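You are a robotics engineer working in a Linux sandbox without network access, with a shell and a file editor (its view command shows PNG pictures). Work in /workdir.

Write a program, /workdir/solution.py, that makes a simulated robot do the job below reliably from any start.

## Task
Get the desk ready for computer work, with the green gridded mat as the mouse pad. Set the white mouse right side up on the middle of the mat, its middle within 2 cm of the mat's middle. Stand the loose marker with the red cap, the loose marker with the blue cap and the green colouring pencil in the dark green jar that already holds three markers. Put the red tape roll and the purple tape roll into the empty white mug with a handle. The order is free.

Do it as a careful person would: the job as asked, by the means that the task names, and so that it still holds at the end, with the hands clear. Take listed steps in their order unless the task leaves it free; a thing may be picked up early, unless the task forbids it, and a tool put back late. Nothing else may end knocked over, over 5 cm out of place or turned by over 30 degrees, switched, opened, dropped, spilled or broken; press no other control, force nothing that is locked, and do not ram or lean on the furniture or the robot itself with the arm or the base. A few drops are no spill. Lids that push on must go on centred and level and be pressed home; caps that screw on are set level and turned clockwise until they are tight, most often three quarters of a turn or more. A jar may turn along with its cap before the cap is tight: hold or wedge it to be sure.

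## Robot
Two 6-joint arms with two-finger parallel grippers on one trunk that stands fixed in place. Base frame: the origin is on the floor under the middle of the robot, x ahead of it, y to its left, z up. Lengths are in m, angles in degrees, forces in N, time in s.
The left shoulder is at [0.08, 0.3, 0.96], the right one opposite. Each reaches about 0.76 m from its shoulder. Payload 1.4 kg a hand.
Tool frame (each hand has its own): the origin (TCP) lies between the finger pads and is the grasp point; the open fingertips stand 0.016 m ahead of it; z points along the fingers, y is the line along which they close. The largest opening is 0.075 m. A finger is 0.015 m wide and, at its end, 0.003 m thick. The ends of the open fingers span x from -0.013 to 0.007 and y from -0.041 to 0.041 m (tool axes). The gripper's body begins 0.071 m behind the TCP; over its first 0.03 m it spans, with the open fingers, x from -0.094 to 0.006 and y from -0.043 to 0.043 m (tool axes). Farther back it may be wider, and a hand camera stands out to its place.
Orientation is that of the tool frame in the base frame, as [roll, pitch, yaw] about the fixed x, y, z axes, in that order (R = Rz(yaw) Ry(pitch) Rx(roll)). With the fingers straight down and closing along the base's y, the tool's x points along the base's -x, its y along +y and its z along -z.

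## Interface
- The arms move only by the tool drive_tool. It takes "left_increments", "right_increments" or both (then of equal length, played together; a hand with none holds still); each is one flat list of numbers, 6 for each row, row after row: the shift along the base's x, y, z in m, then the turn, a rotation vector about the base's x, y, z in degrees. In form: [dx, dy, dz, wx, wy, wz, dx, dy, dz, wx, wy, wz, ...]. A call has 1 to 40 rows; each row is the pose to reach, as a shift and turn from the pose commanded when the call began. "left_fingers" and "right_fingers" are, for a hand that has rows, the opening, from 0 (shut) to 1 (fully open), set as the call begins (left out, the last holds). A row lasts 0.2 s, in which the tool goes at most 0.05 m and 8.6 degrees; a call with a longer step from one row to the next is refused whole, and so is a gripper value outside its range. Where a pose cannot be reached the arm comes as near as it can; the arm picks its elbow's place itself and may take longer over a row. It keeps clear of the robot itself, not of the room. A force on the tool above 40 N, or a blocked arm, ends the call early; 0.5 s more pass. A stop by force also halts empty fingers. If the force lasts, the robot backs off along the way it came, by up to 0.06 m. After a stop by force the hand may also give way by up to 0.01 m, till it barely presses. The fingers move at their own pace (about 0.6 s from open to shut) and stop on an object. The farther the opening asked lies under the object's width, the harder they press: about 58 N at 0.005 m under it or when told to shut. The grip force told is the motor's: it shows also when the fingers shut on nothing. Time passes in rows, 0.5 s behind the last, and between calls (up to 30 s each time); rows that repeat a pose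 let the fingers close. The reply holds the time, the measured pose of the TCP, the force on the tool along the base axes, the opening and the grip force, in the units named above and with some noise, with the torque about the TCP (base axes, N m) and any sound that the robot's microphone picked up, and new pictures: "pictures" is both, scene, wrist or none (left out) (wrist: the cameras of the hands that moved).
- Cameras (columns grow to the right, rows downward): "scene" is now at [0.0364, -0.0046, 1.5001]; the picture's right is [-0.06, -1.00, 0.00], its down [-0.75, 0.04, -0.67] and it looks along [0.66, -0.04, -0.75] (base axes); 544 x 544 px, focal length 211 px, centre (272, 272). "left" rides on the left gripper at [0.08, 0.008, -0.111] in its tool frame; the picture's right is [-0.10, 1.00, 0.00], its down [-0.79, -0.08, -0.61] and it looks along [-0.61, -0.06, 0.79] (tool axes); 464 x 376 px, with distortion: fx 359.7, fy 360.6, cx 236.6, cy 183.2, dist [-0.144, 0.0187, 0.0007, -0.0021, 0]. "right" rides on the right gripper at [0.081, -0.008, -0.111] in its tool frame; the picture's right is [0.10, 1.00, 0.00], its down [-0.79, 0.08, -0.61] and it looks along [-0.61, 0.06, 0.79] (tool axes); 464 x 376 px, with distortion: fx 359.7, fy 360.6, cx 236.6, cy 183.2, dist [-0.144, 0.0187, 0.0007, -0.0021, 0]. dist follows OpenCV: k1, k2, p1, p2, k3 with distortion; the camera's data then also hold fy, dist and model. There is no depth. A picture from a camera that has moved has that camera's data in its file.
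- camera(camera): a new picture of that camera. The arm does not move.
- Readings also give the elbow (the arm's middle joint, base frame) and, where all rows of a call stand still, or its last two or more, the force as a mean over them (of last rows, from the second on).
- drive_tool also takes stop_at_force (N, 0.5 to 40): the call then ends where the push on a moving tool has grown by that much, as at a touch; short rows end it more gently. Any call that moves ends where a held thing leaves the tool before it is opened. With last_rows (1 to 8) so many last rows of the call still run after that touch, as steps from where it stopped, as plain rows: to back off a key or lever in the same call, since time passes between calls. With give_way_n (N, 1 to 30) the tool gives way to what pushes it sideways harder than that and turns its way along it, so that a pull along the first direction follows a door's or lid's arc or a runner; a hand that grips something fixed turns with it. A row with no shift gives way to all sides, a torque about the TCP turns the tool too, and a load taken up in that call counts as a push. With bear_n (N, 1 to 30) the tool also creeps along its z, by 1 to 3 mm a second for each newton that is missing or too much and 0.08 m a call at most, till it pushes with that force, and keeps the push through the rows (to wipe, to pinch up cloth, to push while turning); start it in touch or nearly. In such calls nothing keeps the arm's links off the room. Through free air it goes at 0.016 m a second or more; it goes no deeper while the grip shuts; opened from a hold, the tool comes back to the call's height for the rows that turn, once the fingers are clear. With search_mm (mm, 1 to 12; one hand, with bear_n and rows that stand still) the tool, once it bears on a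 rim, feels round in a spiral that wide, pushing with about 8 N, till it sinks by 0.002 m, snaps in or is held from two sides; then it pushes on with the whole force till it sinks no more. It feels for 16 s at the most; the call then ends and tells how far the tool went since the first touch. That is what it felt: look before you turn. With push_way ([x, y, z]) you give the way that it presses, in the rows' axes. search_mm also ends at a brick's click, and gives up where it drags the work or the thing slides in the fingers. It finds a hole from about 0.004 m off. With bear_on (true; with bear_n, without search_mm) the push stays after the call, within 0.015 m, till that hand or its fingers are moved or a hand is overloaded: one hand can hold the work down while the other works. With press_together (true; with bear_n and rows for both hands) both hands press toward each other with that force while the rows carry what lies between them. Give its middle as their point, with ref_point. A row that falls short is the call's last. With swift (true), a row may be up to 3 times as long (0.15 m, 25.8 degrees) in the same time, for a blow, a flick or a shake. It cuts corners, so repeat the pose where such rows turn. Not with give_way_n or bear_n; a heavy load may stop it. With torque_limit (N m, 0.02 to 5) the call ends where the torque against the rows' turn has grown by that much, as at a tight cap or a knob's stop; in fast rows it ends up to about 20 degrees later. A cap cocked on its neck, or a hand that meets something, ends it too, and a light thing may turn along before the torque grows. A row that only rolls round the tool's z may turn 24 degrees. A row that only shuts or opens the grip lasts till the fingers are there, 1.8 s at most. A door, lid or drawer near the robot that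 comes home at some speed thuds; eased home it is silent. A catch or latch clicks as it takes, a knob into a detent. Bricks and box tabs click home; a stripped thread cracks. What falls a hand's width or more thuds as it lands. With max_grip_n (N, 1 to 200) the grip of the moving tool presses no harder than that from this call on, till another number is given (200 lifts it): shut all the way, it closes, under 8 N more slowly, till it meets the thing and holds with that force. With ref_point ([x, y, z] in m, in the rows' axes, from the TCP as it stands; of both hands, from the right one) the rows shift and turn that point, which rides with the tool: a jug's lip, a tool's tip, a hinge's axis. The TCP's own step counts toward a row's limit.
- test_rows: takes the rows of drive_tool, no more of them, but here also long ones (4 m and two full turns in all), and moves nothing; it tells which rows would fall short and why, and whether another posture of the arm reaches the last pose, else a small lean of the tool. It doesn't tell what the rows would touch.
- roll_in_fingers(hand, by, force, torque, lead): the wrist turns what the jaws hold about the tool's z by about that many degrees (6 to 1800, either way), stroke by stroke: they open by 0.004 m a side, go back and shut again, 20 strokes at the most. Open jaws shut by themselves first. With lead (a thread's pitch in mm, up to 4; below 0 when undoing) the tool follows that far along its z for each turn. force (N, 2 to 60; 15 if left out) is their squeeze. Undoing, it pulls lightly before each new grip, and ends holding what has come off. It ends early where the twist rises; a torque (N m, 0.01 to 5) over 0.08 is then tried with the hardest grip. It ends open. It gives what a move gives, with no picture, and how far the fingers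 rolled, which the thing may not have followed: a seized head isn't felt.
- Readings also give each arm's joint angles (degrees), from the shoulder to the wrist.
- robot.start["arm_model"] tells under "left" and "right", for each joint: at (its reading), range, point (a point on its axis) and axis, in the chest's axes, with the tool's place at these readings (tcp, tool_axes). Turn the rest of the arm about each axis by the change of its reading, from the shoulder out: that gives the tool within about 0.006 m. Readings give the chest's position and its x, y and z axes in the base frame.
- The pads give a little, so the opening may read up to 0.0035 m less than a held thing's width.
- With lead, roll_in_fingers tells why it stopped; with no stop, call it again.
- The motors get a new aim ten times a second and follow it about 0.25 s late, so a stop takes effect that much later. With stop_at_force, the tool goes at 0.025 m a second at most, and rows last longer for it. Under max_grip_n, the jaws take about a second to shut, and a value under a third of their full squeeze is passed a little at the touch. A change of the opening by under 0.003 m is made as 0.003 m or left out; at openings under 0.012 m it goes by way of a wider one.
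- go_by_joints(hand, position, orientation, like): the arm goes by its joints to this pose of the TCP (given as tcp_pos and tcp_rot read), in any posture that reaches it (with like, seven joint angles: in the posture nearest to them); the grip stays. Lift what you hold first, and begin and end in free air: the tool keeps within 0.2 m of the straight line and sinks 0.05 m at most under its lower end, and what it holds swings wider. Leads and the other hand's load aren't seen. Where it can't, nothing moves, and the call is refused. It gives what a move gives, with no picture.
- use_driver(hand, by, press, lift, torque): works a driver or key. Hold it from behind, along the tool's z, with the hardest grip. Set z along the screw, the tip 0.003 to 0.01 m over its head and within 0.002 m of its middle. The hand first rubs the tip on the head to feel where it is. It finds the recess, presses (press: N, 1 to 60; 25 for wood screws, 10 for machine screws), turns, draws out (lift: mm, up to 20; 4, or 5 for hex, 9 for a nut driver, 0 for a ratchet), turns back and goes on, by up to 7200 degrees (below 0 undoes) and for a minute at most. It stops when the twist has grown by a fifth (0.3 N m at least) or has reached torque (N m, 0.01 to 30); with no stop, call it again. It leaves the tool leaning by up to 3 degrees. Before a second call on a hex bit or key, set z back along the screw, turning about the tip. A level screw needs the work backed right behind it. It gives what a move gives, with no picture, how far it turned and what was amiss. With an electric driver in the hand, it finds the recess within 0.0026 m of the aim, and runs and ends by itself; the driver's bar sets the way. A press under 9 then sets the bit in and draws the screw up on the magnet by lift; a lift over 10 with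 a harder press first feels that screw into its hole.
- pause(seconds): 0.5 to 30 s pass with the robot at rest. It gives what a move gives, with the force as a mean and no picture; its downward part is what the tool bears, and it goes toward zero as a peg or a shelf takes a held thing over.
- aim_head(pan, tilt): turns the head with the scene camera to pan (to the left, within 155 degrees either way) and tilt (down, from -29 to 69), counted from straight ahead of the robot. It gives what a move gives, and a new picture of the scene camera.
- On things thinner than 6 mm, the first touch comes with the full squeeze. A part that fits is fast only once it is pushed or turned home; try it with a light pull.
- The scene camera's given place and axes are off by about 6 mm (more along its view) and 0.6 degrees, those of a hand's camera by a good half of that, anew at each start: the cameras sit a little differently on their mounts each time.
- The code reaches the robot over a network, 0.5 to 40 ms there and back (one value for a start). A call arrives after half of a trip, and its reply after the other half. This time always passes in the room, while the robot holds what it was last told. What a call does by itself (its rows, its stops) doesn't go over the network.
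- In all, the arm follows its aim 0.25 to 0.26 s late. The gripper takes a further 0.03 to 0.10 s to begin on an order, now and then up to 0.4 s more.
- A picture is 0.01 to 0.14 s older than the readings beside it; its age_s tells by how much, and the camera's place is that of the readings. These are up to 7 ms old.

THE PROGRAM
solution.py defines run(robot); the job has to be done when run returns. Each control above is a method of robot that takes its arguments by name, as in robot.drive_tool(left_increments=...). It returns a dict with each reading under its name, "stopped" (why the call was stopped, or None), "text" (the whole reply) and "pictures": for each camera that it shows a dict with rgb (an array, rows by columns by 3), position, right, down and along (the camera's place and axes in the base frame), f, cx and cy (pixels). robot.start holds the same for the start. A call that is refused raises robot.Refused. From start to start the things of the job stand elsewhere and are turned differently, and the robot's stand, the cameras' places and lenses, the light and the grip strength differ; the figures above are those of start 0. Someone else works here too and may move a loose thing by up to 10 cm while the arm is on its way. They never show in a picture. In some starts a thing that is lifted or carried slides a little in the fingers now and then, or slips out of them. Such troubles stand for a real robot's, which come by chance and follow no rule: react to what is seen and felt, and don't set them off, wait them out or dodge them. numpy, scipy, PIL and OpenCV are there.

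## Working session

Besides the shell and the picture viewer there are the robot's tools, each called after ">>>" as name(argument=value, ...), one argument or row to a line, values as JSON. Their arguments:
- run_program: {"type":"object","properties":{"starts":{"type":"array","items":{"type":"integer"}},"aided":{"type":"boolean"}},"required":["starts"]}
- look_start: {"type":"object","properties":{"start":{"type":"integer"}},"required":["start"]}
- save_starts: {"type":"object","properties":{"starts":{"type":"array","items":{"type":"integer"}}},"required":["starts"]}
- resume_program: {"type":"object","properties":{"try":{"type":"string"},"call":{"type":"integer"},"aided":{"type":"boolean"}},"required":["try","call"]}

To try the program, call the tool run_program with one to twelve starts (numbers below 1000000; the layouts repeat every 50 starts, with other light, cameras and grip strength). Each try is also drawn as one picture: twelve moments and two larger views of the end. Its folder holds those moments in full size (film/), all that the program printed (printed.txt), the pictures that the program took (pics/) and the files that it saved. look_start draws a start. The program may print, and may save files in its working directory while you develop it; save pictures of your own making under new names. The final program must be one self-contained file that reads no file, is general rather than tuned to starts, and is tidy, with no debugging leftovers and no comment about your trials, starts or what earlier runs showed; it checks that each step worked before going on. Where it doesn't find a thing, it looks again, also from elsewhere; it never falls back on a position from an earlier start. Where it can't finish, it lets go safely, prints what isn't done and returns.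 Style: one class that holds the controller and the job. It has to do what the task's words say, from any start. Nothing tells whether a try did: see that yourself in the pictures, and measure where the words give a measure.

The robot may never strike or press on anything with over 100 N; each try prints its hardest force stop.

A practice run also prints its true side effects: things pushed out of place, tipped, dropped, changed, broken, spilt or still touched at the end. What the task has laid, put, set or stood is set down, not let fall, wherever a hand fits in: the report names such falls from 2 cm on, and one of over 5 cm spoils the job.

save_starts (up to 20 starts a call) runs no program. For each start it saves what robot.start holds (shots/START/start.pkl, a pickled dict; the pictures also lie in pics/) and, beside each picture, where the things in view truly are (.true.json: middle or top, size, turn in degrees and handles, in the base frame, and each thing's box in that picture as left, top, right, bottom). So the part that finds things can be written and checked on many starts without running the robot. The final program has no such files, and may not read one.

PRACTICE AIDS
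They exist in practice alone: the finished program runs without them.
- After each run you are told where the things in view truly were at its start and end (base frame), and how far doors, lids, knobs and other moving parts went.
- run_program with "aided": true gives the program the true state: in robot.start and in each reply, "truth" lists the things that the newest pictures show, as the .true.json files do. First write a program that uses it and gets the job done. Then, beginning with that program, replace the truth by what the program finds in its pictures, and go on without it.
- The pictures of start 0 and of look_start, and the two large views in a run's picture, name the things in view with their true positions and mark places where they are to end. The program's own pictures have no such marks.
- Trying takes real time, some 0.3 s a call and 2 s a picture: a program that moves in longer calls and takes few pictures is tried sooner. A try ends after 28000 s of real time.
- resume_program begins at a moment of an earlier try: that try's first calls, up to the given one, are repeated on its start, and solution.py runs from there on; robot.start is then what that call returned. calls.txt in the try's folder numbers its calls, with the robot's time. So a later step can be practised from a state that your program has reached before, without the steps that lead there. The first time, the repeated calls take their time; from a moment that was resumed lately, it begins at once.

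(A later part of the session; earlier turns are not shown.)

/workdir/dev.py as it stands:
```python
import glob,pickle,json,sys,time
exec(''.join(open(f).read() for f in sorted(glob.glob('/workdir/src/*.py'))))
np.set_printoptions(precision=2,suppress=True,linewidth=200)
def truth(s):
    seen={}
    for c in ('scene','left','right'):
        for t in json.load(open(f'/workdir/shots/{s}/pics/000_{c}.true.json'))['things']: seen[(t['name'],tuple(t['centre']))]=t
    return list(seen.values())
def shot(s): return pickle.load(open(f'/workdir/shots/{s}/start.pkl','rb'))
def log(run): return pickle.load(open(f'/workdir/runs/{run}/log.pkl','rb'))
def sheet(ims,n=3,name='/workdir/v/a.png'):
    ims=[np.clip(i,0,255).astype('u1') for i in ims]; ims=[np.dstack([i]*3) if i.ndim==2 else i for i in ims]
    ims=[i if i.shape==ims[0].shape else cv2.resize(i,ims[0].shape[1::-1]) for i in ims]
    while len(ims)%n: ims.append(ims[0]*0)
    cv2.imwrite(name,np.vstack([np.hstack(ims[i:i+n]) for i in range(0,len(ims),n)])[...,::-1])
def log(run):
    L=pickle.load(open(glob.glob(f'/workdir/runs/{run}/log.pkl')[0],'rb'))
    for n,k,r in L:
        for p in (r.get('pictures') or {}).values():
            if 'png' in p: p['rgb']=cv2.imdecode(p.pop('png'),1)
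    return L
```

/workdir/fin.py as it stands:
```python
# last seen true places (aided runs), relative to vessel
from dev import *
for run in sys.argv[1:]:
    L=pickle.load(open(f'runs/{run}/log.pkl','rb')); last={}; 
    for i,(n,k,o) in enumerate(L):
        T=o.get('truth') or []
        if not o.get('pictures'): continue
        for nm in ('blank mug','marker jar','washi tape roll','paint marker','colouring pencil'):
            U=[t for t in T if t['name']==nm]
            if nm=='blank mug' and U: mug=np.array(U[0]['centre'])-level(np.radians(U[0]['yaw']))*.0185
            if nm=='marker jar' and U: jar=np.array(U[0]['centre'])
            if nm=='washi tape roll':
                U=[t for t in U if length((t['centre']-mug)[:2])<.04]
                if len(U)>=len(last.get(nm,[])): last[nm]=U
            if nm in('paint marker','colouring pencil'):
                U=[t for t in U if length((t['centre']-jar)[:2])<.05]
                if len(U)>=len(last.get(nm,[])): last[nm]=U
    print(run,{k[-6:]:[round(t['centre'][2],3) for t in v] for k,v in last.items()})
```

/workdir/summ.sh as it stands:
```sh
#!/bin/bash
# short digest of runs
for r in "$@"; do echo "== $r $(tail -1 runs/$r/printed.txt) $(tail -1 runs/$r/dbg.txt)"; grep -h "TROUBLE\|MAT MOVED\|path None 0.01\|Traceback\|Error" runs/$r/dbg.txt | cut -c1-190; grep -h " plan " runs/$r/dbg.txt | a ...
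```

>>> run_program(
  starts=[109,159,113,118,123,126,129,131,104,122],
  aided=true,
)

```text
start 109: the program ran to its end; ended at 680 s after 292 calls; force stops 0; side effects: none; picture: runs/016_start109/film.png
truly, at the start (base frame, m): wireless mouse middle [0.174, 0.528, 0.766], turned -40.0 degrees; craft mat middle [0.276, 0.332, 0.751], turned 135.0 degrees; paint marker middle [0.264, 0.17, 0.756], turned 129.0 degrees; marker jar middle [0.32, 0.513, 0.8], turned 54.0 degrees; paint marker middle [0.394, 0.145, 0.756], turned 137.0 degrees; colouring pencil middle [0.424, 0.167, 0.753], turned 129.0 degrees; washi tape roll middle [0.297, 0.226, 0.759], turned 135.0 degrees; blank mug middle [0.454, 0.268, 0.797], turned 135.0 degrees; washi tape roll middle [0.264, 0.637, 0.757], turned 75.0 degrees; keyboard delete key middle [0.07, 0.544, 0.763], slid to -0.0 (shut 0.0, open 0.002); paint marker middle [0.304, 0.514, 0.824], turned 54.0 degrees; keyboard enter key middle [0.033, 0.514, 0.763], slid to -0.0 (shut 0.0, open 0.002); keyboard zero key middle [0.028, 0.586, 0.763], slid to -0.0 (shut 0.0, open 0.002); keyboard p key middle [0.017, 0.564, 0.763], slid to -0.0 (shut 0.0, open 0.002); paint marker middle [0.33, 0.526, 0.824], turned 54.0 degrees; paint marker middle [0.327, 0.498, 0.824], turned 54.0 degrees
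truly, at the end (base frame, m): wireless mouse middle [0.275, 0.333, 0.768], turned -38.0 degrees; craft mat middle [0.276, 0.332, 0.751], turned 135.0 degrees; paint marker middle [0.319, 0.527, 0.821], turned -68.0 degrees; marker jar middle [0.32, 0.513, 0.8], turned 54.0 degrees; paint marker middle [0.315, 0.503, 0.824], turned -110.0 degrees; colouring pencil middle [0.31, 0.487, 0.833], turned -110.0 degrees; blank mug middle [0.454, 0.266, 0.797], turned 135.0 degrees; washi tape roll middle [0.463, 0.253, 0.778], turned -30.0 degrees; keyboard space key middle [-0.117, 0.598, 0.763], slid to -0.0 (shut 0.0, open 0.002); sticky note block middle [-0.021, 0.891, 0.98], turned 57.0 degrees; wireless keyboard middle [-0.062, 0.61, 0.755], turned -45.0 degrees; word block sign middle [-0.308, 1.057, 0.815], turned 37.0 degrees; paint marker middle [-0.086, 0.955, 0.824], turned 45.0 degrees; paint marker middle [-0.106, 0.974, 0.824], turned 45.0 degrees; mint desk organiser middle [-0.021, 0.891, 0.859], turned 45.0 degrees
truly, parts that move: keyboard delete key slides from 0 (shut) to 2 (open) mm: -0 at the start, -0 to -0 on the way, -0 at the end; keyboard enter key slides from 0 (shut) to 2 (open) mm: -0 at the start, -0 to -0 on the way, -0 at the end; keyboard zero key slides from 0 (shut) to 2 (open) mm: -0 at the start, -0 to -0 on the way, -0 at the end; keyboard p key slides from 0 (shut) to 2 (open) mm: -0 at the start, -0 to -0 on the way, -0 at the end; printer ink door turns from 0 (shut) to 70 (open) degrees: 0 at the start, 0 to 0 on the way, 0 at the end; printer copy key slides from 0 (shut) to 2 (open) mm: -0 at the start, -0 to -0 on the way, -0 at the end; keyboard z key slides from 0 (shut) to 2 (open) mm: -0 at the start, -0 to -0 on the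 way, -0 at the end; keyboard a key slides from 0 (shut) to 2 (open) mm: -0 at the start, -0 to -0 on the way, -0 at the end
Trouble: the red tape roll is not where it was seen.
Trouble: the red tape roll is not where it was seen.
The desk is ready.

start 159: the program ran to its end; ended at 716 s after 309 calls; force stops 0; side effects: none; picture: runs/016_start159/film.png
truly, at the start (base frame, m): wireless mouse middle [0.174, 0.528, 0.766], turned -40.0 degrees; craft mat middle [0.276, 0.332, 0.751], turned 135.0 degrees; paint marker middle [0.264, 0.17, 0.756], turned 129.0 degrees; marker jar middle [0.32, 0.513, 0.8], turned 54.0 degrees; paint marker middle [0.394, 0.145, 0.756], turned 137.0 degrees; colouring pencil middle [0.424, 0.167, 0.753], turned 129.0 degrees; washi tape roll middle [0.297, 0.226, 0.759], turned 135.0 degrees; blank mug middle [0.454, 0.268, 0.797], turned 135.0 degrees; washi tape roll middle [0.264, 0.637, 0.757], turned 75.0 degrees; keyboard delete key middle [0.07, 0.544, 0.763], slid to -0.0 (shut 0.0, open 0.002); paint marker middle [0.304, 0.514, 0.824], turned 54.0 degrees; keyboard enter key middle [0.033, 0.514, 0.763], slid to -0.0 (shut 0.0, open 0.002); keyboard zero key middle [0.028, 0.586, 0.763], slid to -0.0 (shut 0.0, open 0.002); keyboard p key middle [0.017, 0.564, 0.763], slid to -0.0 (shut 0.0, open 0.002); paint marker middle [0.33, 0.526, 0.824], turned 54.0 degrees; paint marker middle [0.327, 0.498, 0.824], turned 54.0 degrees
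truly, at the end (base frame, m): wireless mouse middle [0.269, 0.33, 0.768], turned -41.0 degrees; craft mat middle [0.276, 0.332, 0.751], turned 135.0 degrees; paint marker middle [0.314, 0.526, 0.82], turned -123.0 degrees; marker jar middle [0.32, 0.513, 0.8], turned 54.0 degrees; paint marker middle [0.327, 0.518, 0.824], turned 69.0 degrees; colouring pencil middle [0.317, 0.495, 0.833], turned -157.0 degrees; blank mug middle [0.455, 0.267, 0.797], turned 132.0 degrees; washi tape roll middle [0.468, 0.259, 0.778], turned -29.0 degrees; keyboard space key middle [-0.117, 0.598, 0.763], slid to -0.0 (shut 0.0, open 0.002); sticky note block middle [-0.021, 0.891, 0.98], turned 57.0 degrees; wireless keyboard middle [-0.062, 0.61, 0.755], turned -45.0 degrees; word block sign middle [-0.308, 1.057, 0.815], turned 37.0 degrees; paint marker middle [-0.086, 0.955, 0.824], turned 45.0 degrees; paint marker middle [-0.106, 0.974, 0.824], turned 45.0 degrees; keyboard eight key middle [-0.01, 0.623, 0.763], slid to -0.0 (shut 0.0, open 0.002); mint desk organiser middle [-0.021, 0.891, 0.859], turned 45.0 degrees
truly, parts that move: keyboard delete key slides from 0 (shut) to 2 (open) mm: -0 at the start, -0 to -0 on the way, -0 at the end; keyboard enter key slides from 0 (shut) to 2 (open) mm: -0 at the start, -0 to -0 on the way, -0 at the end; keyboard zero key slides from 0 (shut) to 2 (open) mm: -0 at the start, -0 to -0 on the way, -0 at the end; keyboard p key slides from 0 (shut) to 2 (open) mm: -0 at the start, -0 to -0 on the way, -0 at the end; printer ink door turns from 0 (shut) to 70 (open) degrees: 0 at the start, 0 to 0 on the way, 0 at the end; printer copy key slides from 0 (shut) to 2 (open) mm: -0 at the start, -0 to -0 on the way, -0 at the end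; keyboard z key slides from 0 (shut) to 2 (open) mm: -0 at the start, -0 to -0 on the way, -0 at the end; keyboard a key slides from 0 (shut) to 2 (open) mm: -0 at the start, -0 to -0 on the way, -0 at the end
Trouble: the red tape roll is not where it was seen.
Trouble: the green pencil is not where it was seen.
The desk is ready.

start 113: the program ran to its end; ended at 496 s after 271 calls; force stops 0; side effects: none; picture: runs/016_start113/film.png
truly, at the start (base frame, m): wireless mouse middle [0.442, 0.237, 0.766], turned -85.0 degrees; craft mat middle [0.48, 0.04, 0.751], turned 90.0 degrees; paint marker middle [0.356, -0.148, 0.756], turned -85.0 degrees; marker jar middle [0.641, 0.082, 0.8], turned 115.0 degrees; paint marker middle [0.412, -0.198, 0.756], turned -85.0 degrees; colouring pencil middle [0.53, -0.236, 0.753], turned -23.0 degrees; washi tape roll middle [0.42, -0.05, 0.759], turned 90.0 degrees; blank mug middle [0.56, -0.131, 0.797], turned 90.0 degrees; washi tape roll middle [0.63, 0.221, 0.757], turned 106.0 degrees; printer copy key middle [0.345, -0.355, 0.868], slid to -0.0 (shut 0.0, open 0.002); printer test page key middle [0.385, -0.355, 0.868], slid to -0.0 (shut 0.0, open 0.002); printer ink door middle [0.32, -0.36, 0.795], turned to 0.0 degrees (shut 0.0, open 70.0); keyboard enter key middle [0.437, 0.34, 0.763], slid to -0.0 (shut 0.0, open 0.002); keyboard delete key middle [0.484, 0.335, 0.763], slid to -0.0 (shut 0.0, open 0.002); keyboard p key middle [0.46, 0.386, 0.763], slid to -0.0 (shut 0.0, open 0.002); keyboard l key middle [0.437, 0.405, 0.763], slid to -0.0 (shut 0.0, open 0.002)
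truly, at the end (base frame, m): wireless mouse middle [0.475, 0.041, 0.768], turned -86.0 degrees; craft mat middle [0.48, 0.04, 0.751], turned 90.0 degrees; paint marker middle [0.652, 0.095, 0.822], turned -129.0 degrees; marker jar middle [0.641, 0.082, 0.8], turned 115.0 degrees; paint marker middle [0.626, 0.07, 0.824], turned -116.0 degrees; colouring pencil middle [0.626, 0.09, 0.833], turned -39.0 degrees; blank mug middle [0.56, -0.132, 0.797], turned 91.0 degrees; printer copy key middle [0.345, -0.355, 0.868], slid to -0.0 (shut 0.0, open 0.002); printer test page key middle [0.385, -0.355, 0.868], slid to -0.0 (shut 0.0, open 0.002); printer lid middle [0.431, -0.558, 0.875], turned to -0.0 degrees (shut 0.0, open 85.0); printer ink door middle [0.32, -0.36, 0.795], turned to 0.0 degrees (shut 0.0, open 70.0); printer middle [0.472, -0.525, 0.835], turned -90.0 degrees; keyboard space key middle [0.39, 0.505, 0.763], slid to -0.0 (shut 0.0, open 0.002); keyboard v key middle [0.413, 0.529, 0.763], slid to -0.0 (shut 0.0, open 0.002); keyboard c key middle [0.413, 0.556, 0.763], slid to -0.0 (shut 0.0, open 0.002); keyboard b key middle [0.413, 0.503, 0.763], slid to -0.0 (shut 0.0, open 0.002)
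truly, parts that move: printer copy key slides from 0 (shut) to 2 (open) mm: -0 at the start, -0 to -0 on the way, -0 at the end; printer test page key slides from 0 (shut) to 2 (open) mm: -0 at the start, -0 to -0 on the way, -0 at the end; printer ink door turns from 0 (shut) to 70 (open) degrees: 0 at the start, 0 to 0 on the way, 0 at the end; keyboard enter key slides from 0 (shut) to 2 (open) mm: -0 at the start, -0 to -0 on the way, -0 at the end; keyboard delete key slides from 0 (shut) to 2 (open) mm: -0 at the start, -0 to -0 on the way, -0 at the end; keyboard p key slides from 0 (shut) to 2 (open) mm: -0 at the start, -0 to -0 on the way, -0 at the end; keyboard l key slides from 0 (shut) to 2 (open) mm: -0 at the start, -0 to -0 on the way, -0 at the end; printer lid turns from 0 (shut) to 85 (open) degrees: -0 at the start, -0 to -0 on the way, -0 at the end
The desk is ready.

start 118: the program ran to its end; ended at 490 s after 261 calls; force stops 0; side effects: none; picture: runs/016_start118/film.png
truly, at the start (base frame, m): wireless mouse middle [0.527, 0.184, 0.766], turned -85.0 degrees; craft mat middle [0.53, -0.01, 0.751], turned 90.0 degrees; paint marker middle [0.407, -0.147, 0.756], turned 101.0 degrees; marker jar middle [0.733, 0.035, 0.8], turned -116.0 degrees; paint marker middle [0.48, -0.23, 0.756], turned 90.0 degrees; colouring pencil middle [0.53, -0.229, 0.753], turned 90.0 degrees; washi tape roll middle [0.47, -0.1, 0.759], turned 90.0 degrees; blank mug middle [0.61, -0.181, 0.797], turned 90.0 degrees; washi tape roll middle [0.735, 0.123, 0.757], turned -80.0 degrees; printer copy key middle [0.395, -0.405, 0.868], slid to -0.0 (shut 0.0, open 0.002); printer test page key middle [0.435, -0.405, 0.868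], slid to -0.0 (shut 0.0, open 0.002); printer ink door middle [0.37, -0.41, 0.795], turned to 0.0 degrees (shut 0.0, open 70.0); keyboard enter key middle [0.487, 0.29, 0.763], slid to -0.0 (shut 0.0, open 0.002); keyboard l key middle [0.487, 0.355, 0.763], slid to -0.0 (shut 0.0, open 0.002); keyboard p key middle [0.51, 0.336, 0.763], slid to -0.0 (shut 0.0, open 0.002); keyboard m key middle [0.463, 0.4, 0.763], slid to -0.0 (shut 0.0, open 0.002)
truly, at the end (base frame, m): wireless mouse middle [0.524, -0.009, 0.768], turned -87.0 degrees; craft mat middle [0.53, -0.01, 0.751], turned 90.0 degrees; paint marker middle [0.744, 0.051, 0.823], turned 48.0 degrees; marker jar middle [0.733, 0.035, 0.8], turned -116.0 degrees; paint marker middle [0.724, 0.026, 0.824], turned -122.0 degrees; colouring pencil middle [0.709, 0.019, 0.833], turned -154.0 degrees; blank mug middle [0.616, -0.253, 0.797], turned 91.0 degrees; printer copy key middle [0.395, -0.405, 0.868], slid to -0.0 (shut 0.0, open 0.002); printer test page key middle [0.435, -0.405, 0.868], slid to -0.0 (shut 0.0, open 0.002); printer ink door middle [0.37, -0.41, 0.795], turned to 0.0 degrees (shut 0.0, open 70.0); printer lid middle [0.481, -0.608, 0.875], turned to -0.0 degrees (shut 0.0, open 85.0); keyboard space key middle [0.44, 0.455, 0.763], slid to -0.0 (shut 0.0, open 0.002); keyboard v key middle [0.463, 0.479, 0.763], slid to -0.0 (shut 0.0, open 0.002); keyboard b key middle [0.463, 0.453, 0.763], slid to -0.0 (shut 0.0, open 0.002); keyboard c key middle [0.463, 0.506, 0.763], slid to -0.0 (shut 0.0, open 0.002); keyboard n key middle [0.463, 0.426, 0.763], slid to -0.0 (shut 0.0, open 0.002)
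truly, parts that move: printer copy key slides from 0 (shut) to 2 (open) mm: -0 at the start, -0 to -0 on the way, -0 at the end; printer test page key slides from 0 (shut) to 2 (open) mm: -0 at the start, -0 to -0 on the way, -0 at the end; printer ink door turns from 0 (shut) to 70 (open) degrees: 0 at the start, 0 to 0 on the way, 0 at the end; keyboard enter key slides from 0 (shut) to 2 (open) mm: -0 at the start, -0 to -0 on the way, -0 at the end; keyboard l key slides from 0 (shut) to 2 (open) mm: -0 at the start, -0 to -0 on the way, -0 at the end; keyboard p key slides from 0 (shut) to 2 (open) mm: -0 at the start, -0 to -0 on the way, -0 at the end; keyboard m key slides from 0 (shut) to 2 (open) mm: -0 at the start, -0 to -0 on the way, -0 at the end; keyboard k key slides from 0 (shut) to 2 (open) mm: -0 at the start, -0 to -0 on the way, -0 at the end
Trouble: the white mug is not where it was seen.
Trouble: stopped in row 3 (right hand): the held thing left the tool; the commanded pose is now the measured one.
The desk is ready.

start 123: the program ran to its end; ended at 514 s after 280 calls; force stops 0; side effects: none; picture: runs/016_start123/film.png
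truly, at the start (base frame, m): wireless mouse middle [0.598, 0.226, 0.766], turned -85.0 degrees; craft mat middle [0.53, 0.04, 0.751], turned 90.0 degrees; paint marker middle [0.4, -0.163, 0.756], turned -91.0 degrees; marker jar middle [0.708, 0.058, 0.8], turned -124.0 degrees; paint marker middle [0.449, -0.179, 0.756], turned 99.0 degrees; colouring pencil middle [0.547, -0.189, 0.753], turned -93.0 degrees; washi tape roll middle [0.47, -0.05, 0.759], turned 90.0 degrees; blank mug middle [0.61, -0.131, 0.797], turned 90.0 degrees; washi tape roll middle [0.728, 0.194, 0.757], turned -60.0 degrees; printer copy key middle [0.395, -0.355, 0.868], slid to -0.0 (shut 0.0, open 0.002); printer ink door middle [0.37, -0.36, 0.795], turned to 0.0 degrees (shut 0.0, open 70.0); printer test page key middle [0.435, -0.355, 0.868], slid to -0.0 (shut 0.0, open 0.002); keyboard enter key middle [0.487, 0.34, 0.763], slid to -0.0 (shut 0.0, open 0.002); keyboard l key middle [0.487, 0.405, 0.763], slid to -0.0 (shut 0.0, open 0.002); keyboard delete key middle [0.534, 0.335, 0.763], slid to -0.0 (shut 0.0, open 0.002); keyboard k key middle [0.487, 0.431, 0.763], slid to -0.0 (shut 0.0, open 0.002)
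truly, at the end (base frame, m): wireless mouse middle [0.524, 0.041, 0.768], turned -88.0 degrees; craft mat middle [0.53, 0.04, 0.751], turned 90.0 degrees; paint marker middle [0.712, 0.054, 0.824], turned -44.0 degrees; marker jar middle [0.708, 0.058, 0.8], turned -124.0 degrees; paint marker middle [0.701, 0.049, 0.824], turned -121.0 degrees; colouring pencil middle [0.692, 0.046, 0.833], turned 171.0 degrees; blank mug middle [0.612, -0.132, 0.797], turned 94.0 degrees; washi tape roll middle [0.62, -0.146, 0.778], turned 71.0 degrees; printer copy key middle [0.395, -0.355, 0.868], slid to -0.0 (shut 0.0, open 0.002); printer test page key middle [0.435, -0.355, 0.868], slid to -0.0 (shut 0.0, open 0.002); printer lid middle [0.481, -0.558, 0.875], turned to -0.0 degrees (shut 0.0, open 85.0); printer ink door middle [0.37, -0.36, 0.795], turned to 0.0 degrees (shut 0.0, open 70.0); keyboard space key middle [0.44, 0.505, 0.763], slid to -0.0 (shut 0.0, open 0.002); printer middle [0.522, -0.525, 0.835], turned -90.0 degrees; keyboard v key middle [0.463, 0.529, 0.763], slid to -0.0 (shut 0.0, open 0.002); keyboard b key middle [0.463, 0.503, 0.763], slid to -0.0 (shut 0.0, open 0.002)
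truly, parts that move: printer copy key slides from 0 (shut) to 2 (open) mm: -0 at the start, -0 to -0 on the way, -0 at the end; printer ink door turns from 0 (shut) to 70 (open) degrees: 0 at the start, 0 to 0 on the way, 0 at the end; printer test page key slides from 0 (shut) to 2 (open) mm: -0 at the start, -0 to -0 on the way, -0 at the end; keyboard enter key slides from 0 (shut) to 2 (open) mm: -0 at the start, -0 to -0 on the way, -0 at the end; keyboard l key slides from 0 (shut) to 2 (open) mm: -0 at the start, -0 to -0 on the way, -0 at the end; keyboard delete key slides from 0 (shut) to 2 (open) mm: -0 at the start, -0 to -0 on the way, -0 at the end; keyboard k key slides from 0 (shut) to 2 (open) mm: -0 at the start, -0 to -0 on the way, -0 at the end; printer lid turns from 0 (shut) to 85 (open) degrees: -0 at the start, -0 to -0 on the way, -0 at the end
The desk is ready.

start 126: the program ran to its end; ended at 470 s after 273 calls; force stops 0; side effects: none; picture: runs/016_start126/film.png
truly, at the start (base frame, m): wireless mouse middle [0.499, 0.174, 0.766], turned -85.0 degrees; craft mat middle [0.53, -0.01, 0.751], turned 90.0 degrees; paint marker middle [0.412, -0.169, 0.756], turned -89.0 degrees; marker jar middle [0.709, 0.066, 0.8], turned -150.0 degrees; paint marker middle [0.48, -0.23, 0.756], turned 90.0 degrees; colouring pencil middle [0.53, -0.229, 0.753], turned 90.0 degrees; washi tape roll middle [0.47, -0.1, 0.759], turned 90.0 degrees; blank mug middle [0.602, -0.222, 0.797], turned -83.0 degrees; washi tape roll middle [0.733, 0.2, 0.757], turned -67.0 degrees; printer copy key middle [0.395, -0.405, 0.868], slid to -0.0 (shut 0.0, open 0.002); printer test page key middle [0.435, -0.405, 0.868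], slid to -0.0 (shut 0.0, open 0.002); printer ink door middle [0.37, -0.41, 0.795], turned to 0.0 degrees (shut 0.0, open 70.0); keyboard enter key middle [0.487, 0.29, 0.763], slid to -0.0 (shut 0.0, open 0.002); keyboard l key middle [0.487, 0.355, 0.763], slid to -0.0 (shut 0.0, open 0.002); keyboard m key middle [0.463, 0.4, 0.763], slid to -0.0 (shut 0.0, open 0.002); keyboard p key middle [0.51, 0.336, 0.763], slid to -0.0 (shut 0.0, open 0.002)
truly, at the end (base frame, m): wireless mouse middle [0.527, -0.008, 0.768], turned -88.0 degrees; craft mat middle [0.53, -0.01, 0.751], turned 90.0 degrees; marker jar middle [0.709, 0.066, 0.8], turned -150.0 degrees; paint marker middle [0.713, 0.073, 0.823], turned 32.0 degrees; colouring pencil middle [0.708, 0.068, 0.831], turned 29.0 degrees; blank mug middle [0.605, -0.222, 0.797], turned -82.0 degrees; printer copy key middle [0.395, -0.405, 0.868], slid to -0.0 (shut 0.0, open 0.002); printer test page key middle [0.435, -0.405, 0.868], slid to -0.0 (shut 0.0, open 0.002); printer ink door middle [0.37, -0.41, 0.795], turned to 0.0 degrees (shut 0.0, open 70.0); printer lid middle [0.481, -0.608, 0.875], turned to -0.0 degrees (shut 0.0, open 85.0); keyboard space key middle [0.44, 0.455, 0.763], slid to -0.0 (shut 0.0, open 0.002); keyboard v key middle [0.463, 0.479, 0.763], slid to -0.0 (shut 0.0, open 0.002); keyboard b key middle [0.463, 0.453, 0.763], slid to -0.0 (shut 0.0, open 0.002); keyboard c key middle [0.463, 0.506, 0.763], slid to -0.0 (shut 0.0, open 0.002); keyboard n key middle [0.463, 0.426, 0.763], slid to -0.0 (shut 0.0, open 0.002); printer middle [0.522, -0.575, 0.835], turned -90.0 degrees
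truly, parts that move: printer copy key slides from 0 (shut) to 2 (open) mm: -0 at the start, -0 to -0 on the way, -0 at the end; printer test page key slides from 0 (shut) to 2 (open) mm: -0 at the start, -0 to -0 on the way, -0 at the end; printer ink door turns from 0 (shut) to 70 (open) degrees: 0 at the start, 0 to 0 on the way, 0 at the end; keyboard enter key slides from 0 (shut) to 2 (open) mm: -0 at the start, -0 to -0 on the way, -0 at the end; keyboard l key slides from 0 (shut) to 2 (open) mm: -0 at the start, -0 to -0 on the way, -0 at the end; keyboard m key slides from 0 (shut) to 2 (open) mm: -0 at the start, -0 to -0 on the way, -0 at the end; keyboard p key slides from 0 (shut) to 2 (open) mm: -0 at the start, -0 to -0 on the way, -0 at the end; keyboard k key slides from 0 (shut) to 2 (open) mm: -0 at the start, -0 to -0 on the way, -0 at the end
The desk is ready.

start 129: the program ran to its end; ended at 459 s after 252 calls; force stops 0; side effects: none; picture: runs/016_start129/film.png
truly, at the start (base frame, m): wireless mouse middle [0.499, 0.272, 0.766], turned -85.0 degrees; craft mat middle [0.53, 0.09, 0.751], turned 90.0 degrees; paint marker middle [0.43, -0.13, 0.756], turned 90.0 degrees; marker jar middle [0.685, 0.191, 0.8], turned 5.0 degrees; paint marker middle [0.48, -0.13, 0.756], turned 90.0 degrees; colouring pencil middle [0.53, -0.129, 0.753], turned 90.0 degrees; washi tape roll middle [0.47, 0.0, 0.759], turned 90.0 degrees; blank mug middle [0.61, -0.081, 0.797], turned 90.0 degrees; washi tape roll middle [0.601, 0.3, 0.757], turned 54.0 degrees; printer copy key middle [0.395, -0.305, 0.868], slid to -0.0 (shut 0.0, open 0.002); printer ink door middle [0.37, -0.31, 0.795], turned to 0.0 degrees (shut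 0.0, open 70.0); printer test page key middle [0.435, -0.305, 0.868], slid to -0.0 (shut 0.0, open 0.002); keyboard enter key middle [0.487, 0.39, 0.763], slid to -0.0 (shut 0.0, open 0.002); keyboard delete key middle [0.534, 0.385, 0.763], slid to -0.0 (shut 0.0, open 0.002); keyboard p key middle [0.51, 0.436, 0.763], slid to -0.0 (shut 0.0, open 0.002); keyboard l key middle [0.487, 0.455, 0.763], slid to -0.0 (shut 0.0, open 0.002)
truly, at the end (base frame, m): wireless mouse middle [0.525, 0.092, 0.768], turned -86.0 degrees; craft mat middle [0.53, 0.09, 0.751], turned 90.0 degrees; marker jar middle [0.685, 0.191, 0.8], turned 5.0 degrees; paint marker middle [0.67, 0.179, 0.824], turned -108.0 degrees; blank mug middle [0.614, -0.08, 0.797], turned 94.0 degrees; washi tape roll middle [0.624, -0.107, 0.778], turned 166.0 degrees; printer copy key middle [0.395, -0.305, 0.868], slid to -0.0 (shut 0.0, open 0.002); printer lid middle [0.481, -0.508, 0.875], turned to -0.0 degrees (shut 0.0, open 85.0); printer test page key middle [0.435, -0.305, 0.868], slid to -0.0 (shut 0.0, open 0.002); printer ink door middle [0.37, -0.31, 0.795], turned to 0.0 degrees (shut 0.0, open 70.0); printer middle [0.522, -0.475, 0.835], turned -90.0 degrees; keyboard space key middle [0.44, 0.555, 0.763], slid to -0.0 (shut 0.0, open 0.002); keyboard v key middle [0.463, 0.579, 0.763], slid to -0.0 (shut 0.0, open 0.002); keyboard b key middle [0.463, 0.553, 0.763], slid to -0.0 (shut 0.0, open 0.002); keyboard c key middle [0.463, 0.606, 0.763], slid to -0.0 (shut 0.0, open 0.002); keyboard n key middle [0.463, 0.526, 0.763], slid to -0.0 (shut 0.0, open 0.002)
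truly, parts that move: printer copy key slides from 0 (shut) to 2 (open) mm: -0 at the start, -0 to -0 on the way, -0 at the end; printer ink door turns from 0 (shut) to 70 (open) degrees: 0 at the start, 0 to 0 on the way, 0 at the end; printer test page key slides from 0 (shut) to 2 (open) mm: -0 at the start, -0 to -0 on the way, -0 at the end; keyboard enter key slides from 0 (shut) to 2 (open) mm: -0 at the start, -0 to -0 on the way, -0 at the end; keyboard delete key slides from 0 (shut) to 2 (open) mm: -0 at the start, -0 to -0 on the way, -0 at the end; keyboard p key slides from 0 (shut) to 2 (open) mm: -0 at the start, -0 to -0 on the way, -0 at the end; keyboard l key slides from 0 (shut) to 2 (open) mm: -0 at the start, -0 to -0 on the way, -0 at the end; printer lid turns from 0 (shut) to 85 (open) degrees: -0 at the start, -0 to -0 on the way, -0 at the end
The desk is ready.

start 131: the program ran to its end; ended at 485 s after 267 calls; force stops 0; side effects: none; picture: runs/016_start131/film.png
truly, at the start (base frame, m): wireless mouse middle [0.428, 0.285, 0.766], turned -85.0 degrees; craft mat middle [0.492, 0.116, 0.751], turned -1.0 degrees; paint marker middle [0.461, -0.117, 0.756], turned 88.0 degrees; marker jar middle [0.697, 0.144, 0.8], turned 110.0 degrees; paint marker middle [0.4, -0.081, 0.756], turned 91.0 degrees; colouring pencil middle [0.524, -0.159, 0.753], turned 105.0 degrees; washi tape roll middle [0.403, 0.178, 0.759], turned -1.0 degrees; blank mug middle [0.61, -0.081, 0.797], turned 90.0 degrees; washi tape roll middle [0.618, 0.298, 0.757], turned -61.0 degrees; printer copy key middle [0.395, -0.305, 0.868], slid to -0.0 (shut 0.0, open 0.002); printer ink door middle [0.37, -0.31, 0.795], turned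 to 0.0 degrees (shut 0.0, open 70.0); printer test page key middle [0.435, -0.305, 0.868], slid to -0.0 (shut 0.0, open 0.002); keyboard enter key middle [0.487, 0.39, 0.763], slid to -0.0 (shut 0.0, open 0.002); keyboard delete key middle [0.534, 0.385, 0.763], slid to -0.0 (shut 0.0, open 0.002); keyboard p key middle [0.51, 0.436, 0.763], slid to -0.0 (shut 0.0, open 0.002); keyboard l key middle [0.487, 0.455, 0.763], slid to -0.0 (shut 0.0, open 0.002)
truly, at the end (base frame, m): wireless mouse middle [0.493, 0.115, 0.768], turned -91.0 degrees; craft mat middle [0.492, 0.116, 0.751], turned -1.0 degrees; paint marker middle [0.712, 0.157, 0.823], turned 33.0 degrees; marker jar middle [0.697, 0.144, 0.8], turned 110.0 degrees; paint marker middle [0.701, 0.151, 0.823], turned -145.0 degrees; colouring pencil middle [0.68, 0.135, 0.833], turned -144.0 degrees; blank mug middle [0.61, -0.081, 0.797], turned 90.0 degrees; washi tape roll middle [0.621, -0.096, 0.778], turned -135.0 degrees; printer lid middle [0.481, -0.508, 0.875], turned to -0.0 degrees (shut 0.0, open 85.0); printer copy key middle [0.395, -0.305, 0.868], slid to -0.0 (shut 0.0, open 0.002); printer test page key middle [0.435, -0.305, 0.868], slid to -0.0 (shut 0.0, open 0.002); printer ink door middle [0.37, -0.31, 0.795], turned to 0.0 degrees (shut 0.0, open 70.0); printer middle [0.522, -0.475, 0.835], turned -90.0 degrees; keyboard space key middle [0.44, 0.555, 0.763], slid to -0.0 (shut 0.0, open 0.002); keyboard v key middle [0.463, 0.579, 0.763], slid to -0.0 (shut 0.0, open 0.002); keyboard c key middle [0.463, 0.606, 0.763], slid to -0.0 (shut 0.0, open 0.002)
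truly, parts that move: printer copy key slides from 0 (shut) to 2 (open) mm: -0 at the start, -0 to -0 on the way, -0 at the end; printer ink door turns from 0 (shut) to 70 (open) degrees: 0 at the start, 0 to 0 on the way, 0 at the end; printer test page key slides from 0 (shut) to 2 (open) mm: -0 at the start, -0 to -0 on the way, -0 at the end; keyboard enter key slides from 0 (shut) to 2 (open) mm: -0 at the start, -0 to -0 on the way, -0 at the end; keyboard delete key slides from 0 (shut) to 2 (open) mm: -0 at the start, -0 to -0 on the way, -0 at the end; keyboard p key slides from 0 (shut) to 2 (open) mm: -0 at the start, -0 to -0 on the way, -0 at the end; keyboard l key slides from 0 (shut) to 2 (open) mm: -0 at the start, -0 to -0 on the way, -0 at the end; printer lid turns from 0 (shut) to 85 (open) degrees: -0 at the start, -0 to -0 on the way, -0 at the end
Trouble: the green pencil is not where it was seen.
The desk is ready.

start 104: the program ran to its end; ended at 452 s after 243 calls; force stops 0; side effects: none; picture: runs/016_start104/film.png
truly, at the start (base frame, m): wireless mouse middle [0.419, 0.189, 0.766], turned -85.0 degrees; craft mat middle [0.473, 0.0, 0.751], turned -1.0 degrees; paint marker middle [0.39, -0.132, 0.756], turned -173.0 degrees; marker jar middle [0.657, 0.047, 0.8], turned -176.0 degrees; paint marker middle [0.412, -0.279, 0.756], turned -48.0 degrees; colouring pencil middle [0.48, -0.229, 0.753], turned 90.0 degrees; washi tape roll middle [0.384, 0.062, 0.759], turned -1.0 degrees; blank mug middle [0.56, -0.181, 0.797], turned 90.0 degrees; washi tape roll middle [0.554, 0.189, 0.757], turned 71.0 degrees; printer test page key middle [0.385, -0.405, 0.868], slid to -0.0 (shut 0.0, open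 0.002); printer copy key middle [0.345, -0.405, 0.868], slid to -0.0 (shut 0.0, open 0.002); keyboard enter key middle [0.437, 0.29, 0.763], slid to -0.0 (shut 0.0, open 0.002); keyboard l key middle [0.437, 0.355, 0.763], slid to -0.0 (shut 0.0, open 0.002); keyboard p key middle [0.46, 0.336, 0.763], slid to -0.0 (shut 0.0, open 0.002); keyboard delete key middle [0.484, 0.285, 0.763], slid to -0.0 (shut 0.0, open 0.002); keyboard o key middle [0.46, 0.363, 0.763], slid to -0.0 (shut 0.0, open 0.002)
truly, at the end (base frame, m): wireless mouse middle [0.472, -0.002, 0.768], turned -89.0 degrees; craft mat middle [0.473, 0.0, 0.751], turned -1.0 degrees; paint marker middle [0.639, 0.064, 0.824], turned 105.0 degrees; marker jar middle [0.657, 0.047, 0.8], turned -176.0 degrees; paint marker middle [0.667, 0.059, 0.822], turned -157.0 degrees; colouring pencil middle [0.639, 0.04, 0.833], turned -92.0 degrees; blank mug middle [0.561, -0.182, 0.797], turned 91.0 degrees; printer copy key middle [0.345, -0.405, 0.868], slid to -0.0 (shut 0.0, open 0.002); printer test page key middle [0.385, -0.405, 0.868], slid to -0.0 (shut 0.0, open 0.002); printer ink door middle [0.32, -0.41, 0.795], turned to 0.0 degrees (shut 0.0, open 70.0); printer lid middle [0.431, -0.608, 0.875], turned to -0.0 degrees (shut 0.0, open 85.0); keyboard space key middle [0.39, 0.455, 0.763], slid to -0.0 (shut 0.0, open 0.002); keyboard v key middle [0.413, 0.479, 0.763], slid to -0.0 (shut 0.0, open 0.002); keyboard b key middle [0.413, 0.453, 0.763], slid to -0.0 (shut 0.0, open 0.002); keyboard c key middle [0.413, 0.506, 0.763], slid to -0.0 (shut 0.0, open 0.002); keyboard n key middle [0.413, 0.426, 0.763], slid to -0.0 (shut 0.0, open 0.002)
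truly, parts that move: printer test page key slides from 0 (shut) to 2 (open) mm: -0 at the start, -0 to -0 on the way, -0 at the end; printer copy key slides from 0 (shut) to 2 (open) mm: -0 at the start, -0 to -0 on the way, -0 at the end; keyboard enter key slides from 0 (shut) to 2 (open) mm: -0 at the start, -0 to -0 on the way, -0 at the end; keyboard l key slides from 0 (shut) to 2 (open) mm: -0 at the start, -0 to -0 on the way, -0 at the end; keyboard p key slides from 0 (shut) to 2 (open) mm: -0 at the start, -0 to -0 on the way, -0 at the end; keyboard delete key slides from 0 (shut) to 2 (open) mm: -0 at the start, -0 to -0 on the way, -0 at the end; keyboard o key slides from 0 (shut) to 2 (open) mm: -0 at the start, -0 to -0 on the way, -0 at the end; printer ink door turns from 0 (shut) to 70 (open) degrees: 0 at the start, 0 to 0 on the way, 0 at the end
The desk is ready.

start 122: the program ran to its end; ended at 503 s after 270 calls; force stops 0; side effects: none; picture: runs/016_start122/film.png
truly, at the start (base frame, m): wireless mouse middle [0.473, 0.212, 0.766], turned -85.0 degrees; craft mat middle [0.48, 0.04, 0.751], turned 90.0 degrees; paint marker middle [0.38, -0.18, 0.756], turned 90.0 degrees; marker jar middle [0.622, 0.133, 0.8], turned 82.0 degrees; paint marker middle [0.435, -0.209, 0.756], turned -85.0 degrees; colouring pencil middle [0.488, -0.204, 0.753], turned 84.0 degrees; washi tape roll middle [0.42, -0.05, 0.759], turned 90.0 degrees; blank mug middle [0.56, -0.131, 0.797], turned 90.0 degrees; washi tape roll middle [0.674, 0.27, 0.757], turned 78.0 degrees; printer copy key middle [0.345, -0.355, 0.868], slid to -0.0 (shut 0.0, open 0.002); printer test page key middle [0.385, -0.355, 0.868], slid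 to -0.0 (shut 0.0, open 0.002); printer ink door middle [0.32, -0.36, 0.795], turned to 0.0 degrees (shut 0.0, open 70.0); keyboard enter key middle [0.437, 0.34, 0.763], slid to -0.0 (shut 0.0, open 0.002); keyboard delete key middle [0.484, 0.335, 0.763], slid to -0.0 (shut 0.0, open 0.002); keyboard p key middle [0.46, 0.386, 0.763], slid to -0.0 (shut 0.0, open 0.002); keyboard l key middle [0.437, 0.405, 0.763], slid to -0.0 (shut 0.0, open 0.002)
truly, at the end (base frame, m): wireless mouse middle [0.482, 0.041, 0.768], turned -89.0 degrees; craft mat middle [0.48, 0.04, 0.751], turned 90.0 degrees; paint marker middle [0.638, 0.133, 0.822], turned 24.0 degrees; marker jar middle [0.622, 0.133, 0.8], turned 82.0 degrees; paint marker middle [0.603, 0.124, 0.824], turned -71.0 degrees; colouring pencil middle [0.603, 0.14, 0.833], turned -127.0 degrees; blank mug middle [0.56, -0.133, 0.797], turned 92.0 degrees; washi tape roll middle [0.559, -0.149, 0.778], turned -118.0 degrees; printer copy key middle [0.345, -0.355, 0.868], slid to -0.0 (shut 0.0, open 0.002); printer test page key middle [0.385, -0.355, 0.868], slid to -0.0 (shut 0.0, open 0.002); printer lid middle [0.431, -0.558, 0.875], turned to -0.0 degrees (shut 0.0, open 85.0); printer ink door middle [0.32, -0.36, 0.795], turned to 0.0 degrees (shut 0.0, open 70.0); printer middle [0.472, -0.525, 0.835], turned -90.0 degrees; keyboard space key middle [0.39, 0.505, 0.763], slid to -0.0 (shut 0.0, open 0.002); keyboard b key middle [0.413, 0.503, 0.763], slid to -0.0 (shut 0.0, open 0.002); keyboard n key middle [0.413, 0.476, 0.763], slid to -0.0 (shut 0.0, open 0.002)
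truly, parts that move: printer copy key slides from 0 (shut) to 2 (open) mm: -0 at the start, -0 to -0 on the way, -0 at the end; printer test page key slides from 0 (shut) to 2 (open) mm: -0 at the start, -0 to -0 on the way, -0 at the end; printer ink door turns from 0 (shut) to 70 (open) degrees: 0 at the start, 0 to 0 on the way, 0 at the end; keyboard enter key slides from 0 (shut) to 2 (open) mm: -0 at the start, -0 to -0 on the way, -0 at the end; keyboard delete key slides from 0 (shut) to 2 (open) mm: -0 at the start, -0 to -0 on the way, -0 at the end; keyboard p key slides from 0 (shut) to 2 (open) mm: -0 at the start, -0 to -0 on the way, -0 at the end; keyboard l key slides from 0 (shut) to 2 (open) mm: -0 at the start, -0 to -0 on the way, -0 at the end; printer lid turns from 0 (shut) to 85 (open) degrees: -0 at the start, -0 to -0 on the way, -0 at the end
The desk is ready.
```

```bash
cd /workdir && R=$(ls runs | grep ^016); ./summ.sh $R | cut -c1-140; python3 fin.py $R
```

```text
== 016_start104 The desk is ready. [243] end t= 452.3
tap:r6.3 tap:r6.8 red:l0.3 blu:r0.1 gre:r0.0 whi:l0.3 
1 -2 1 2 7 left
1.16 3.87 6.23 0.98 2.06 within
== 016_start109 The desk is ready. [292] end t= 680.4
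[58] TROUBLE the red tape roll is not where it was seen ['put_away', 'reach_for', 'measure']
[64] TROUBLE the red tape roll is not where it was seen ['put_away', 'reach_for', 'measure']
tap:l6.3 tap:l6.3 tap:l6.3 tap:l6.0 tap:l7.2 red:l0.8 red:l1.2 blu:l>l6.3 blu:l2.4 gre:l>l27.6 gre:l>l8.9 gre:l3.5 whi:l9.2 
4 -1 23 4 9 12 left
1.71 3.25 2.19 5.15 0.08 2.50 within
== 016_start113 The desk is ready. [271] end t= 496.4
tap:r6.3 tap:l>r4.1 tap:l>r6.9 tap:r1.0 red:r0.0 blu:r0.0 blu:r0.0 gre:r>r8.1 gre:l0.0 whi:l0.5 
3 0 3 3 0 left
1.85 2.98 1.36 1.30 1.96 within
== 016_start118 The desk is ready. [261] end t= 489.9
[53] TROUBLE the white mug is not where it was seen ['inspect', 'measure']
[139] TROUBLE stopped in row 3 (right hand): the held thing left the tool; the commanded pose is now the measured one ['put_away', 'pick', '
tap:r8.0 tap:l>r27.0 tap:r1.5 red:r0.0 red:r0.0 blu:r0.0 gre:r0.1 whi:l1.3 
2 5 16 5 14 left
1.45 3.74 5.63 5.46 2.72 within
== 016_start122 The desk is ready. [270] end t= 503.1
tap:r6.3 tap:l>r6.4 tap:r1.0 red:r0.0 blu:r0.0 gre:r>r4.9 gre:l0.0 whi:l0.0 
4 4 -1 1 7 left
1.02 3.61 6.15 1.09 1.30 within
== 016_start123 The desk is ready. [280] end t= 513.7
tap:r11.0 tap:l>r9.8 tap:l>r15.6 tap:r2.2 tap:r2.2 red:r0.3 blu:r0.0 gre:r>r5.1 gre:r0.0 whi:l1.0 
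1 2 6 7 11 left
1.75 4.57 1.31 5.43 2.15 within
== 016_start126 The desk is ready. [273] end t= 469.8
tap:r7.0 tap:l>r26.6 tap:r1.1 red:r0.0 blu:r0.0 gre:r0.2 whi:l0.3 
3 5 8 -1 10 left
3.19 4.15 6.04 5.01 1.26 within
== 016_start129 The desk is ready. [252] end t= 459.0
tap:r10.8 tap:l>r5.7 tap:r2.7 red:r0.1 blu:r0.1 gre:l2.5 whi:l0.1 
-3 3 3 -2 12 left
1.23 3.83 5.59 5.45 4.12 within
== 016_start131 The desk is ready. [267] end t= 484.9
[261] TROUBLE the green pencil is not where it was seen ['put_away', 'reach_for', 'measure']
tap:r12.1 tap:l>r5.7 tap:r2.7 red:r0.0 blu:r0.0 gre:r0.0 whi:l0.0 gre:l0.0 
-1 2 6 8 8 left
1.66 5.21 6.05 1.39 2.26 1.25 within
== 016_start159 The desk is ready. [309] end t= 716.1
[58] TROUBLE the red tape roll is not where it was seen ['put_away', 'reach_for', 'measure']
[225] TROUBLE the green pencil is not where it was seen ['put_away', 'reach_for', 'measure']
tap:l6.3 tap:l6.3 tap:l5.9 red:l0.8 blu:l>l4.7 blu:l>l7.6 blu:l2.5 gre:l>l29.3 gre:l>l30.3 gre:l>l19.4 gre:l10.9 whi:l8.6 
3 4 24 1 6 0 left
0.89 3.87 1.41 5.24 0.00 0.90 within
016_start104 {'e roll': [0.763, 0.778], 'marker': [0.824, 0.822, 0.824, 0.824, 0.822], 'pencil': [0.833]}
016_start109 {'e roll': [0.763, 0.778], 'marker': [0.821, 0.824, 0.824, 0.823, 0.824], 'pencil': [0.833]}
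016_start113 {'e roll': [0.763, 0.778], 'marker': [0.822, 0.824, 0.824, 0.824, 0.824], 'pencil': [0.833]}
016_start118 {'e roll': [0.763, 0.778], 'marker': [0.823, 0.824, 0.824, 0.823, 0.824], 'pencil': [0.833]}
016_start122 {'e roll': [0.763, 0.778], 'marker': [0.822, 0.824, 0.824, 0.824, 0.824], 'pencil': [0.833]}
016_start123 {'e roll': [0.763, 0.778], 'marker': [0.824, 0.824, 0.824, 0.824, 0.824], 'pencil': [0.833]}
016_start126 {'e roll': [0.763, 0.778], 'marker': [0.823, 0.823, 0.824, 0.824, 0.824], 'pencil': [0.831]}
016_start129 {'e roll': [0.763, 0.778], 'marker': [0.824, 0.824, 0.824, 0.824, 0.824], 'pencil': [0.832]}
016_start131 {'e roll': [0.763, 0.778], 'marker': [0.823, 0.823, 0.824, 0.824, 0.824], 'pencil': [0.833]}
016_start159 {'e roll': [0.763, 0.778], 'marker': [0.82, 0.824, 0.824, 0.824, 0.822], 'pencil': [0.833]}
```

```bash
cd /workdir && grep -v "stops so far" runs/016_start109/dbg.txt | awk -F'[][]' '$2>=53 && $2<=72' | cut -c1-130; echo; awk -F'[][]' '$2>=55 && $2<=62' runs/016_start159/dbg.txt | cut -c1-130; echo; awk -F'[][]' '$2>=190 && $2<=290' runs/016_start159/dbg.txt | grep -v "grip\|lower\|survey" | cut -c1-130; echo;  awk -F'[][]' '$2>=255' runs/016_start131/dbg.txt | cut -c1-130
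```

```text
[53]    near white mug 0.81 shift [ 0 -2  0] 0.0deg err [ 1 -3  0]
[53] survey t= 126.0
[53]    path 3 0.025 5.4s
[55]  plan red tape roll left cost 6.3 relay None 8s z [-0.14 -0.4  -0.91]
[55]    path 3 0.025 4.6s
[58]    near ed tape roll 0.38 shift [7 5 0] 0.0deg err [7 4 0]
[58] TROUBLE the red tape roll is not where it was seen ['put_away', 'reach_for', 'measure']
[58] survey t= 154.1
[60]    desk ed tape roll 1.23 [297 225] 0 err [ 0 -1 -2]
[61]    desk ed tape roll 1.26 [298 225] 0 err [ 1 -1 -2]
[61]  plan red tape roll left cost 6.3 relay None 1s z [-0.07 -0.42 -0.91]
[64]    near ed tape roll 0.41 shift [6 6 0] 0.0deg err [8 5 0]
[64] TROUBLE the red tape roll is not where it was seen ['put_away', 'reach_for', 'measure']
[64] survey t= 182.6
[66]    desk ed tape roll 1.25 [298 225] 0 err [ 1 -1 -2]
[67]    desk ed tape roll 1.24 [298 225] 0 err [ 1 -1 -2]
[67]  plan red tape roll left cost 6.3 relay None 1s z [ 0.07 -0.42 -0.91]
[69]    near ed tape roll 0.68 shift [ 3 -3  0] 0.0deg err [ 3 -4  0]

[55]  plan red tape roll left cost 6.3 relay None 8s z [-0.07 -0.42 -0.91]
[55]    path 3 0.025 5.1s
[58]    near ed tape roll 0.39 shift [0 6 0] 0.0deg err [-2  6  0]
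[58] TROUBLE the red tape roll is not where it was seen ['put_away', 'reach_for', 'measure']
[58] survey t= 154.4
[61]    desk ed tape roll 1.28 [295 226] 0 err [-2  0 -2]
[62]    desk ed tape roll 1.24 [295 226] 0 err [-2  0 -2]
[62]  plan red tape roll left cost 6.3 relay None 1s z [-0.   -0.42 -0.91]

[191]  plan marker with the blue cap left cost 2.5 relay None 0s z [ 0.08  0.16 -0.98]
[194]    near the blue cap 1.28 shift [-2 -4  0] 1.7deg err [-3 -4  0]
[206]   lined up cost 0.8 [306 481 880] [ 0.34  0.92 -0.17] hold [55  0 25] err [-1  0  1]
[220]    near rk green jar 0.41 shift [3 2 0] 0.0deg err [2 3 0]
[220]    within marker with the blue cap 5.24
[222]  plan green pencil left cost 29.3 relay left 1s z [ 0.16 -0.2  -0.97]
[225]    near green pencil 0.02 shift [0 1 0] 0.1deg err [-40 -13   0]
[225] TROUBLE the green pencil is not where it was seen ['put_away', 'reach_for', 'measure']
[228]    desk green pencil 1.21 [449 189] 132 err [-8  4  0]
[228]  plan green pencil left cost 30.3 relay left 1s z [ 0.23 -0.25 -0.94]
[231]    near green pencil 0.71 shift [ 6 -5  0] 0.5deg err [-3 -1  0]
[231]  plan green pencil left cost 19.4 relay left 1s z [ 0.21 -0.16 -0.96]
[233]    near green pencil 0.76 shift [1 0 0] 0.5deg err [-2 -1  0]
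[255]  plan green pencil left cost 10.9 relay None 1s z [-0.1   0.18 -0.98]
[258]    near green pencil 0.74 shift [-1  0  0] 0.1deg err [-9  2  0]
[268]   lined up cost 0.8 [309 480 899] [ 0.35  0.92 -0.17] hold [64  0 27] err [0 0 0]
[282]    near rk green jar 0.47 shift [-1 -1  0] 0.0deg err [1 1 0]
[282]    within green pencil 0.00
[284]    near rk green jar 0.66 shift [-4 -1  0] 0.0deg err [-4  0  0]
[284]    within green pencil 0.90
[286]  plan white mouse left cost 8.6 relay None 1s z [ 0.09  0.21 -0.97]
[288]    near white mouse 0.87 shift [-1  3  0] 1.1deg err [-2  5  0]

[256]    near white mouse 1.17 shift [ 0 -1  0] 1.0deg err [-2 -1  0]
[256] survey t= 455.3
[258]    desk green pencil 0.64 [361 162] 87 err [-319   27  -80]
[258] survey t= 460.7
[259]    desk green pencil 0.60 [361 162] 87 err [-319   27  -80]
[259]  plan green pencil left cost 0.0 relay None 0s z [-0.01 -0.09 -1.  ]
[261]    near green pencil 0.08 shift [-2 -2  0] 1.6deg err [-320   25  -80]
[261] TROUBLE the green pencil is not where it was seen ['put_away', 'reach_for', 'measure']
[261] survey t= 468.8
[263]    desk green pencil 0.54 [360 138] 87 err [-320    3  -80]
[265]    near rk green jar 0.58 shift [-1 -3  0] 0.0deg err [-2 -3  0]
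[265]    within green pencil 1.25
[265] survey t= 479.3
[267]    desk green pencil 0.57 [360 138] 88 err [-320    3  -80]
[267] end t= 484.9
```

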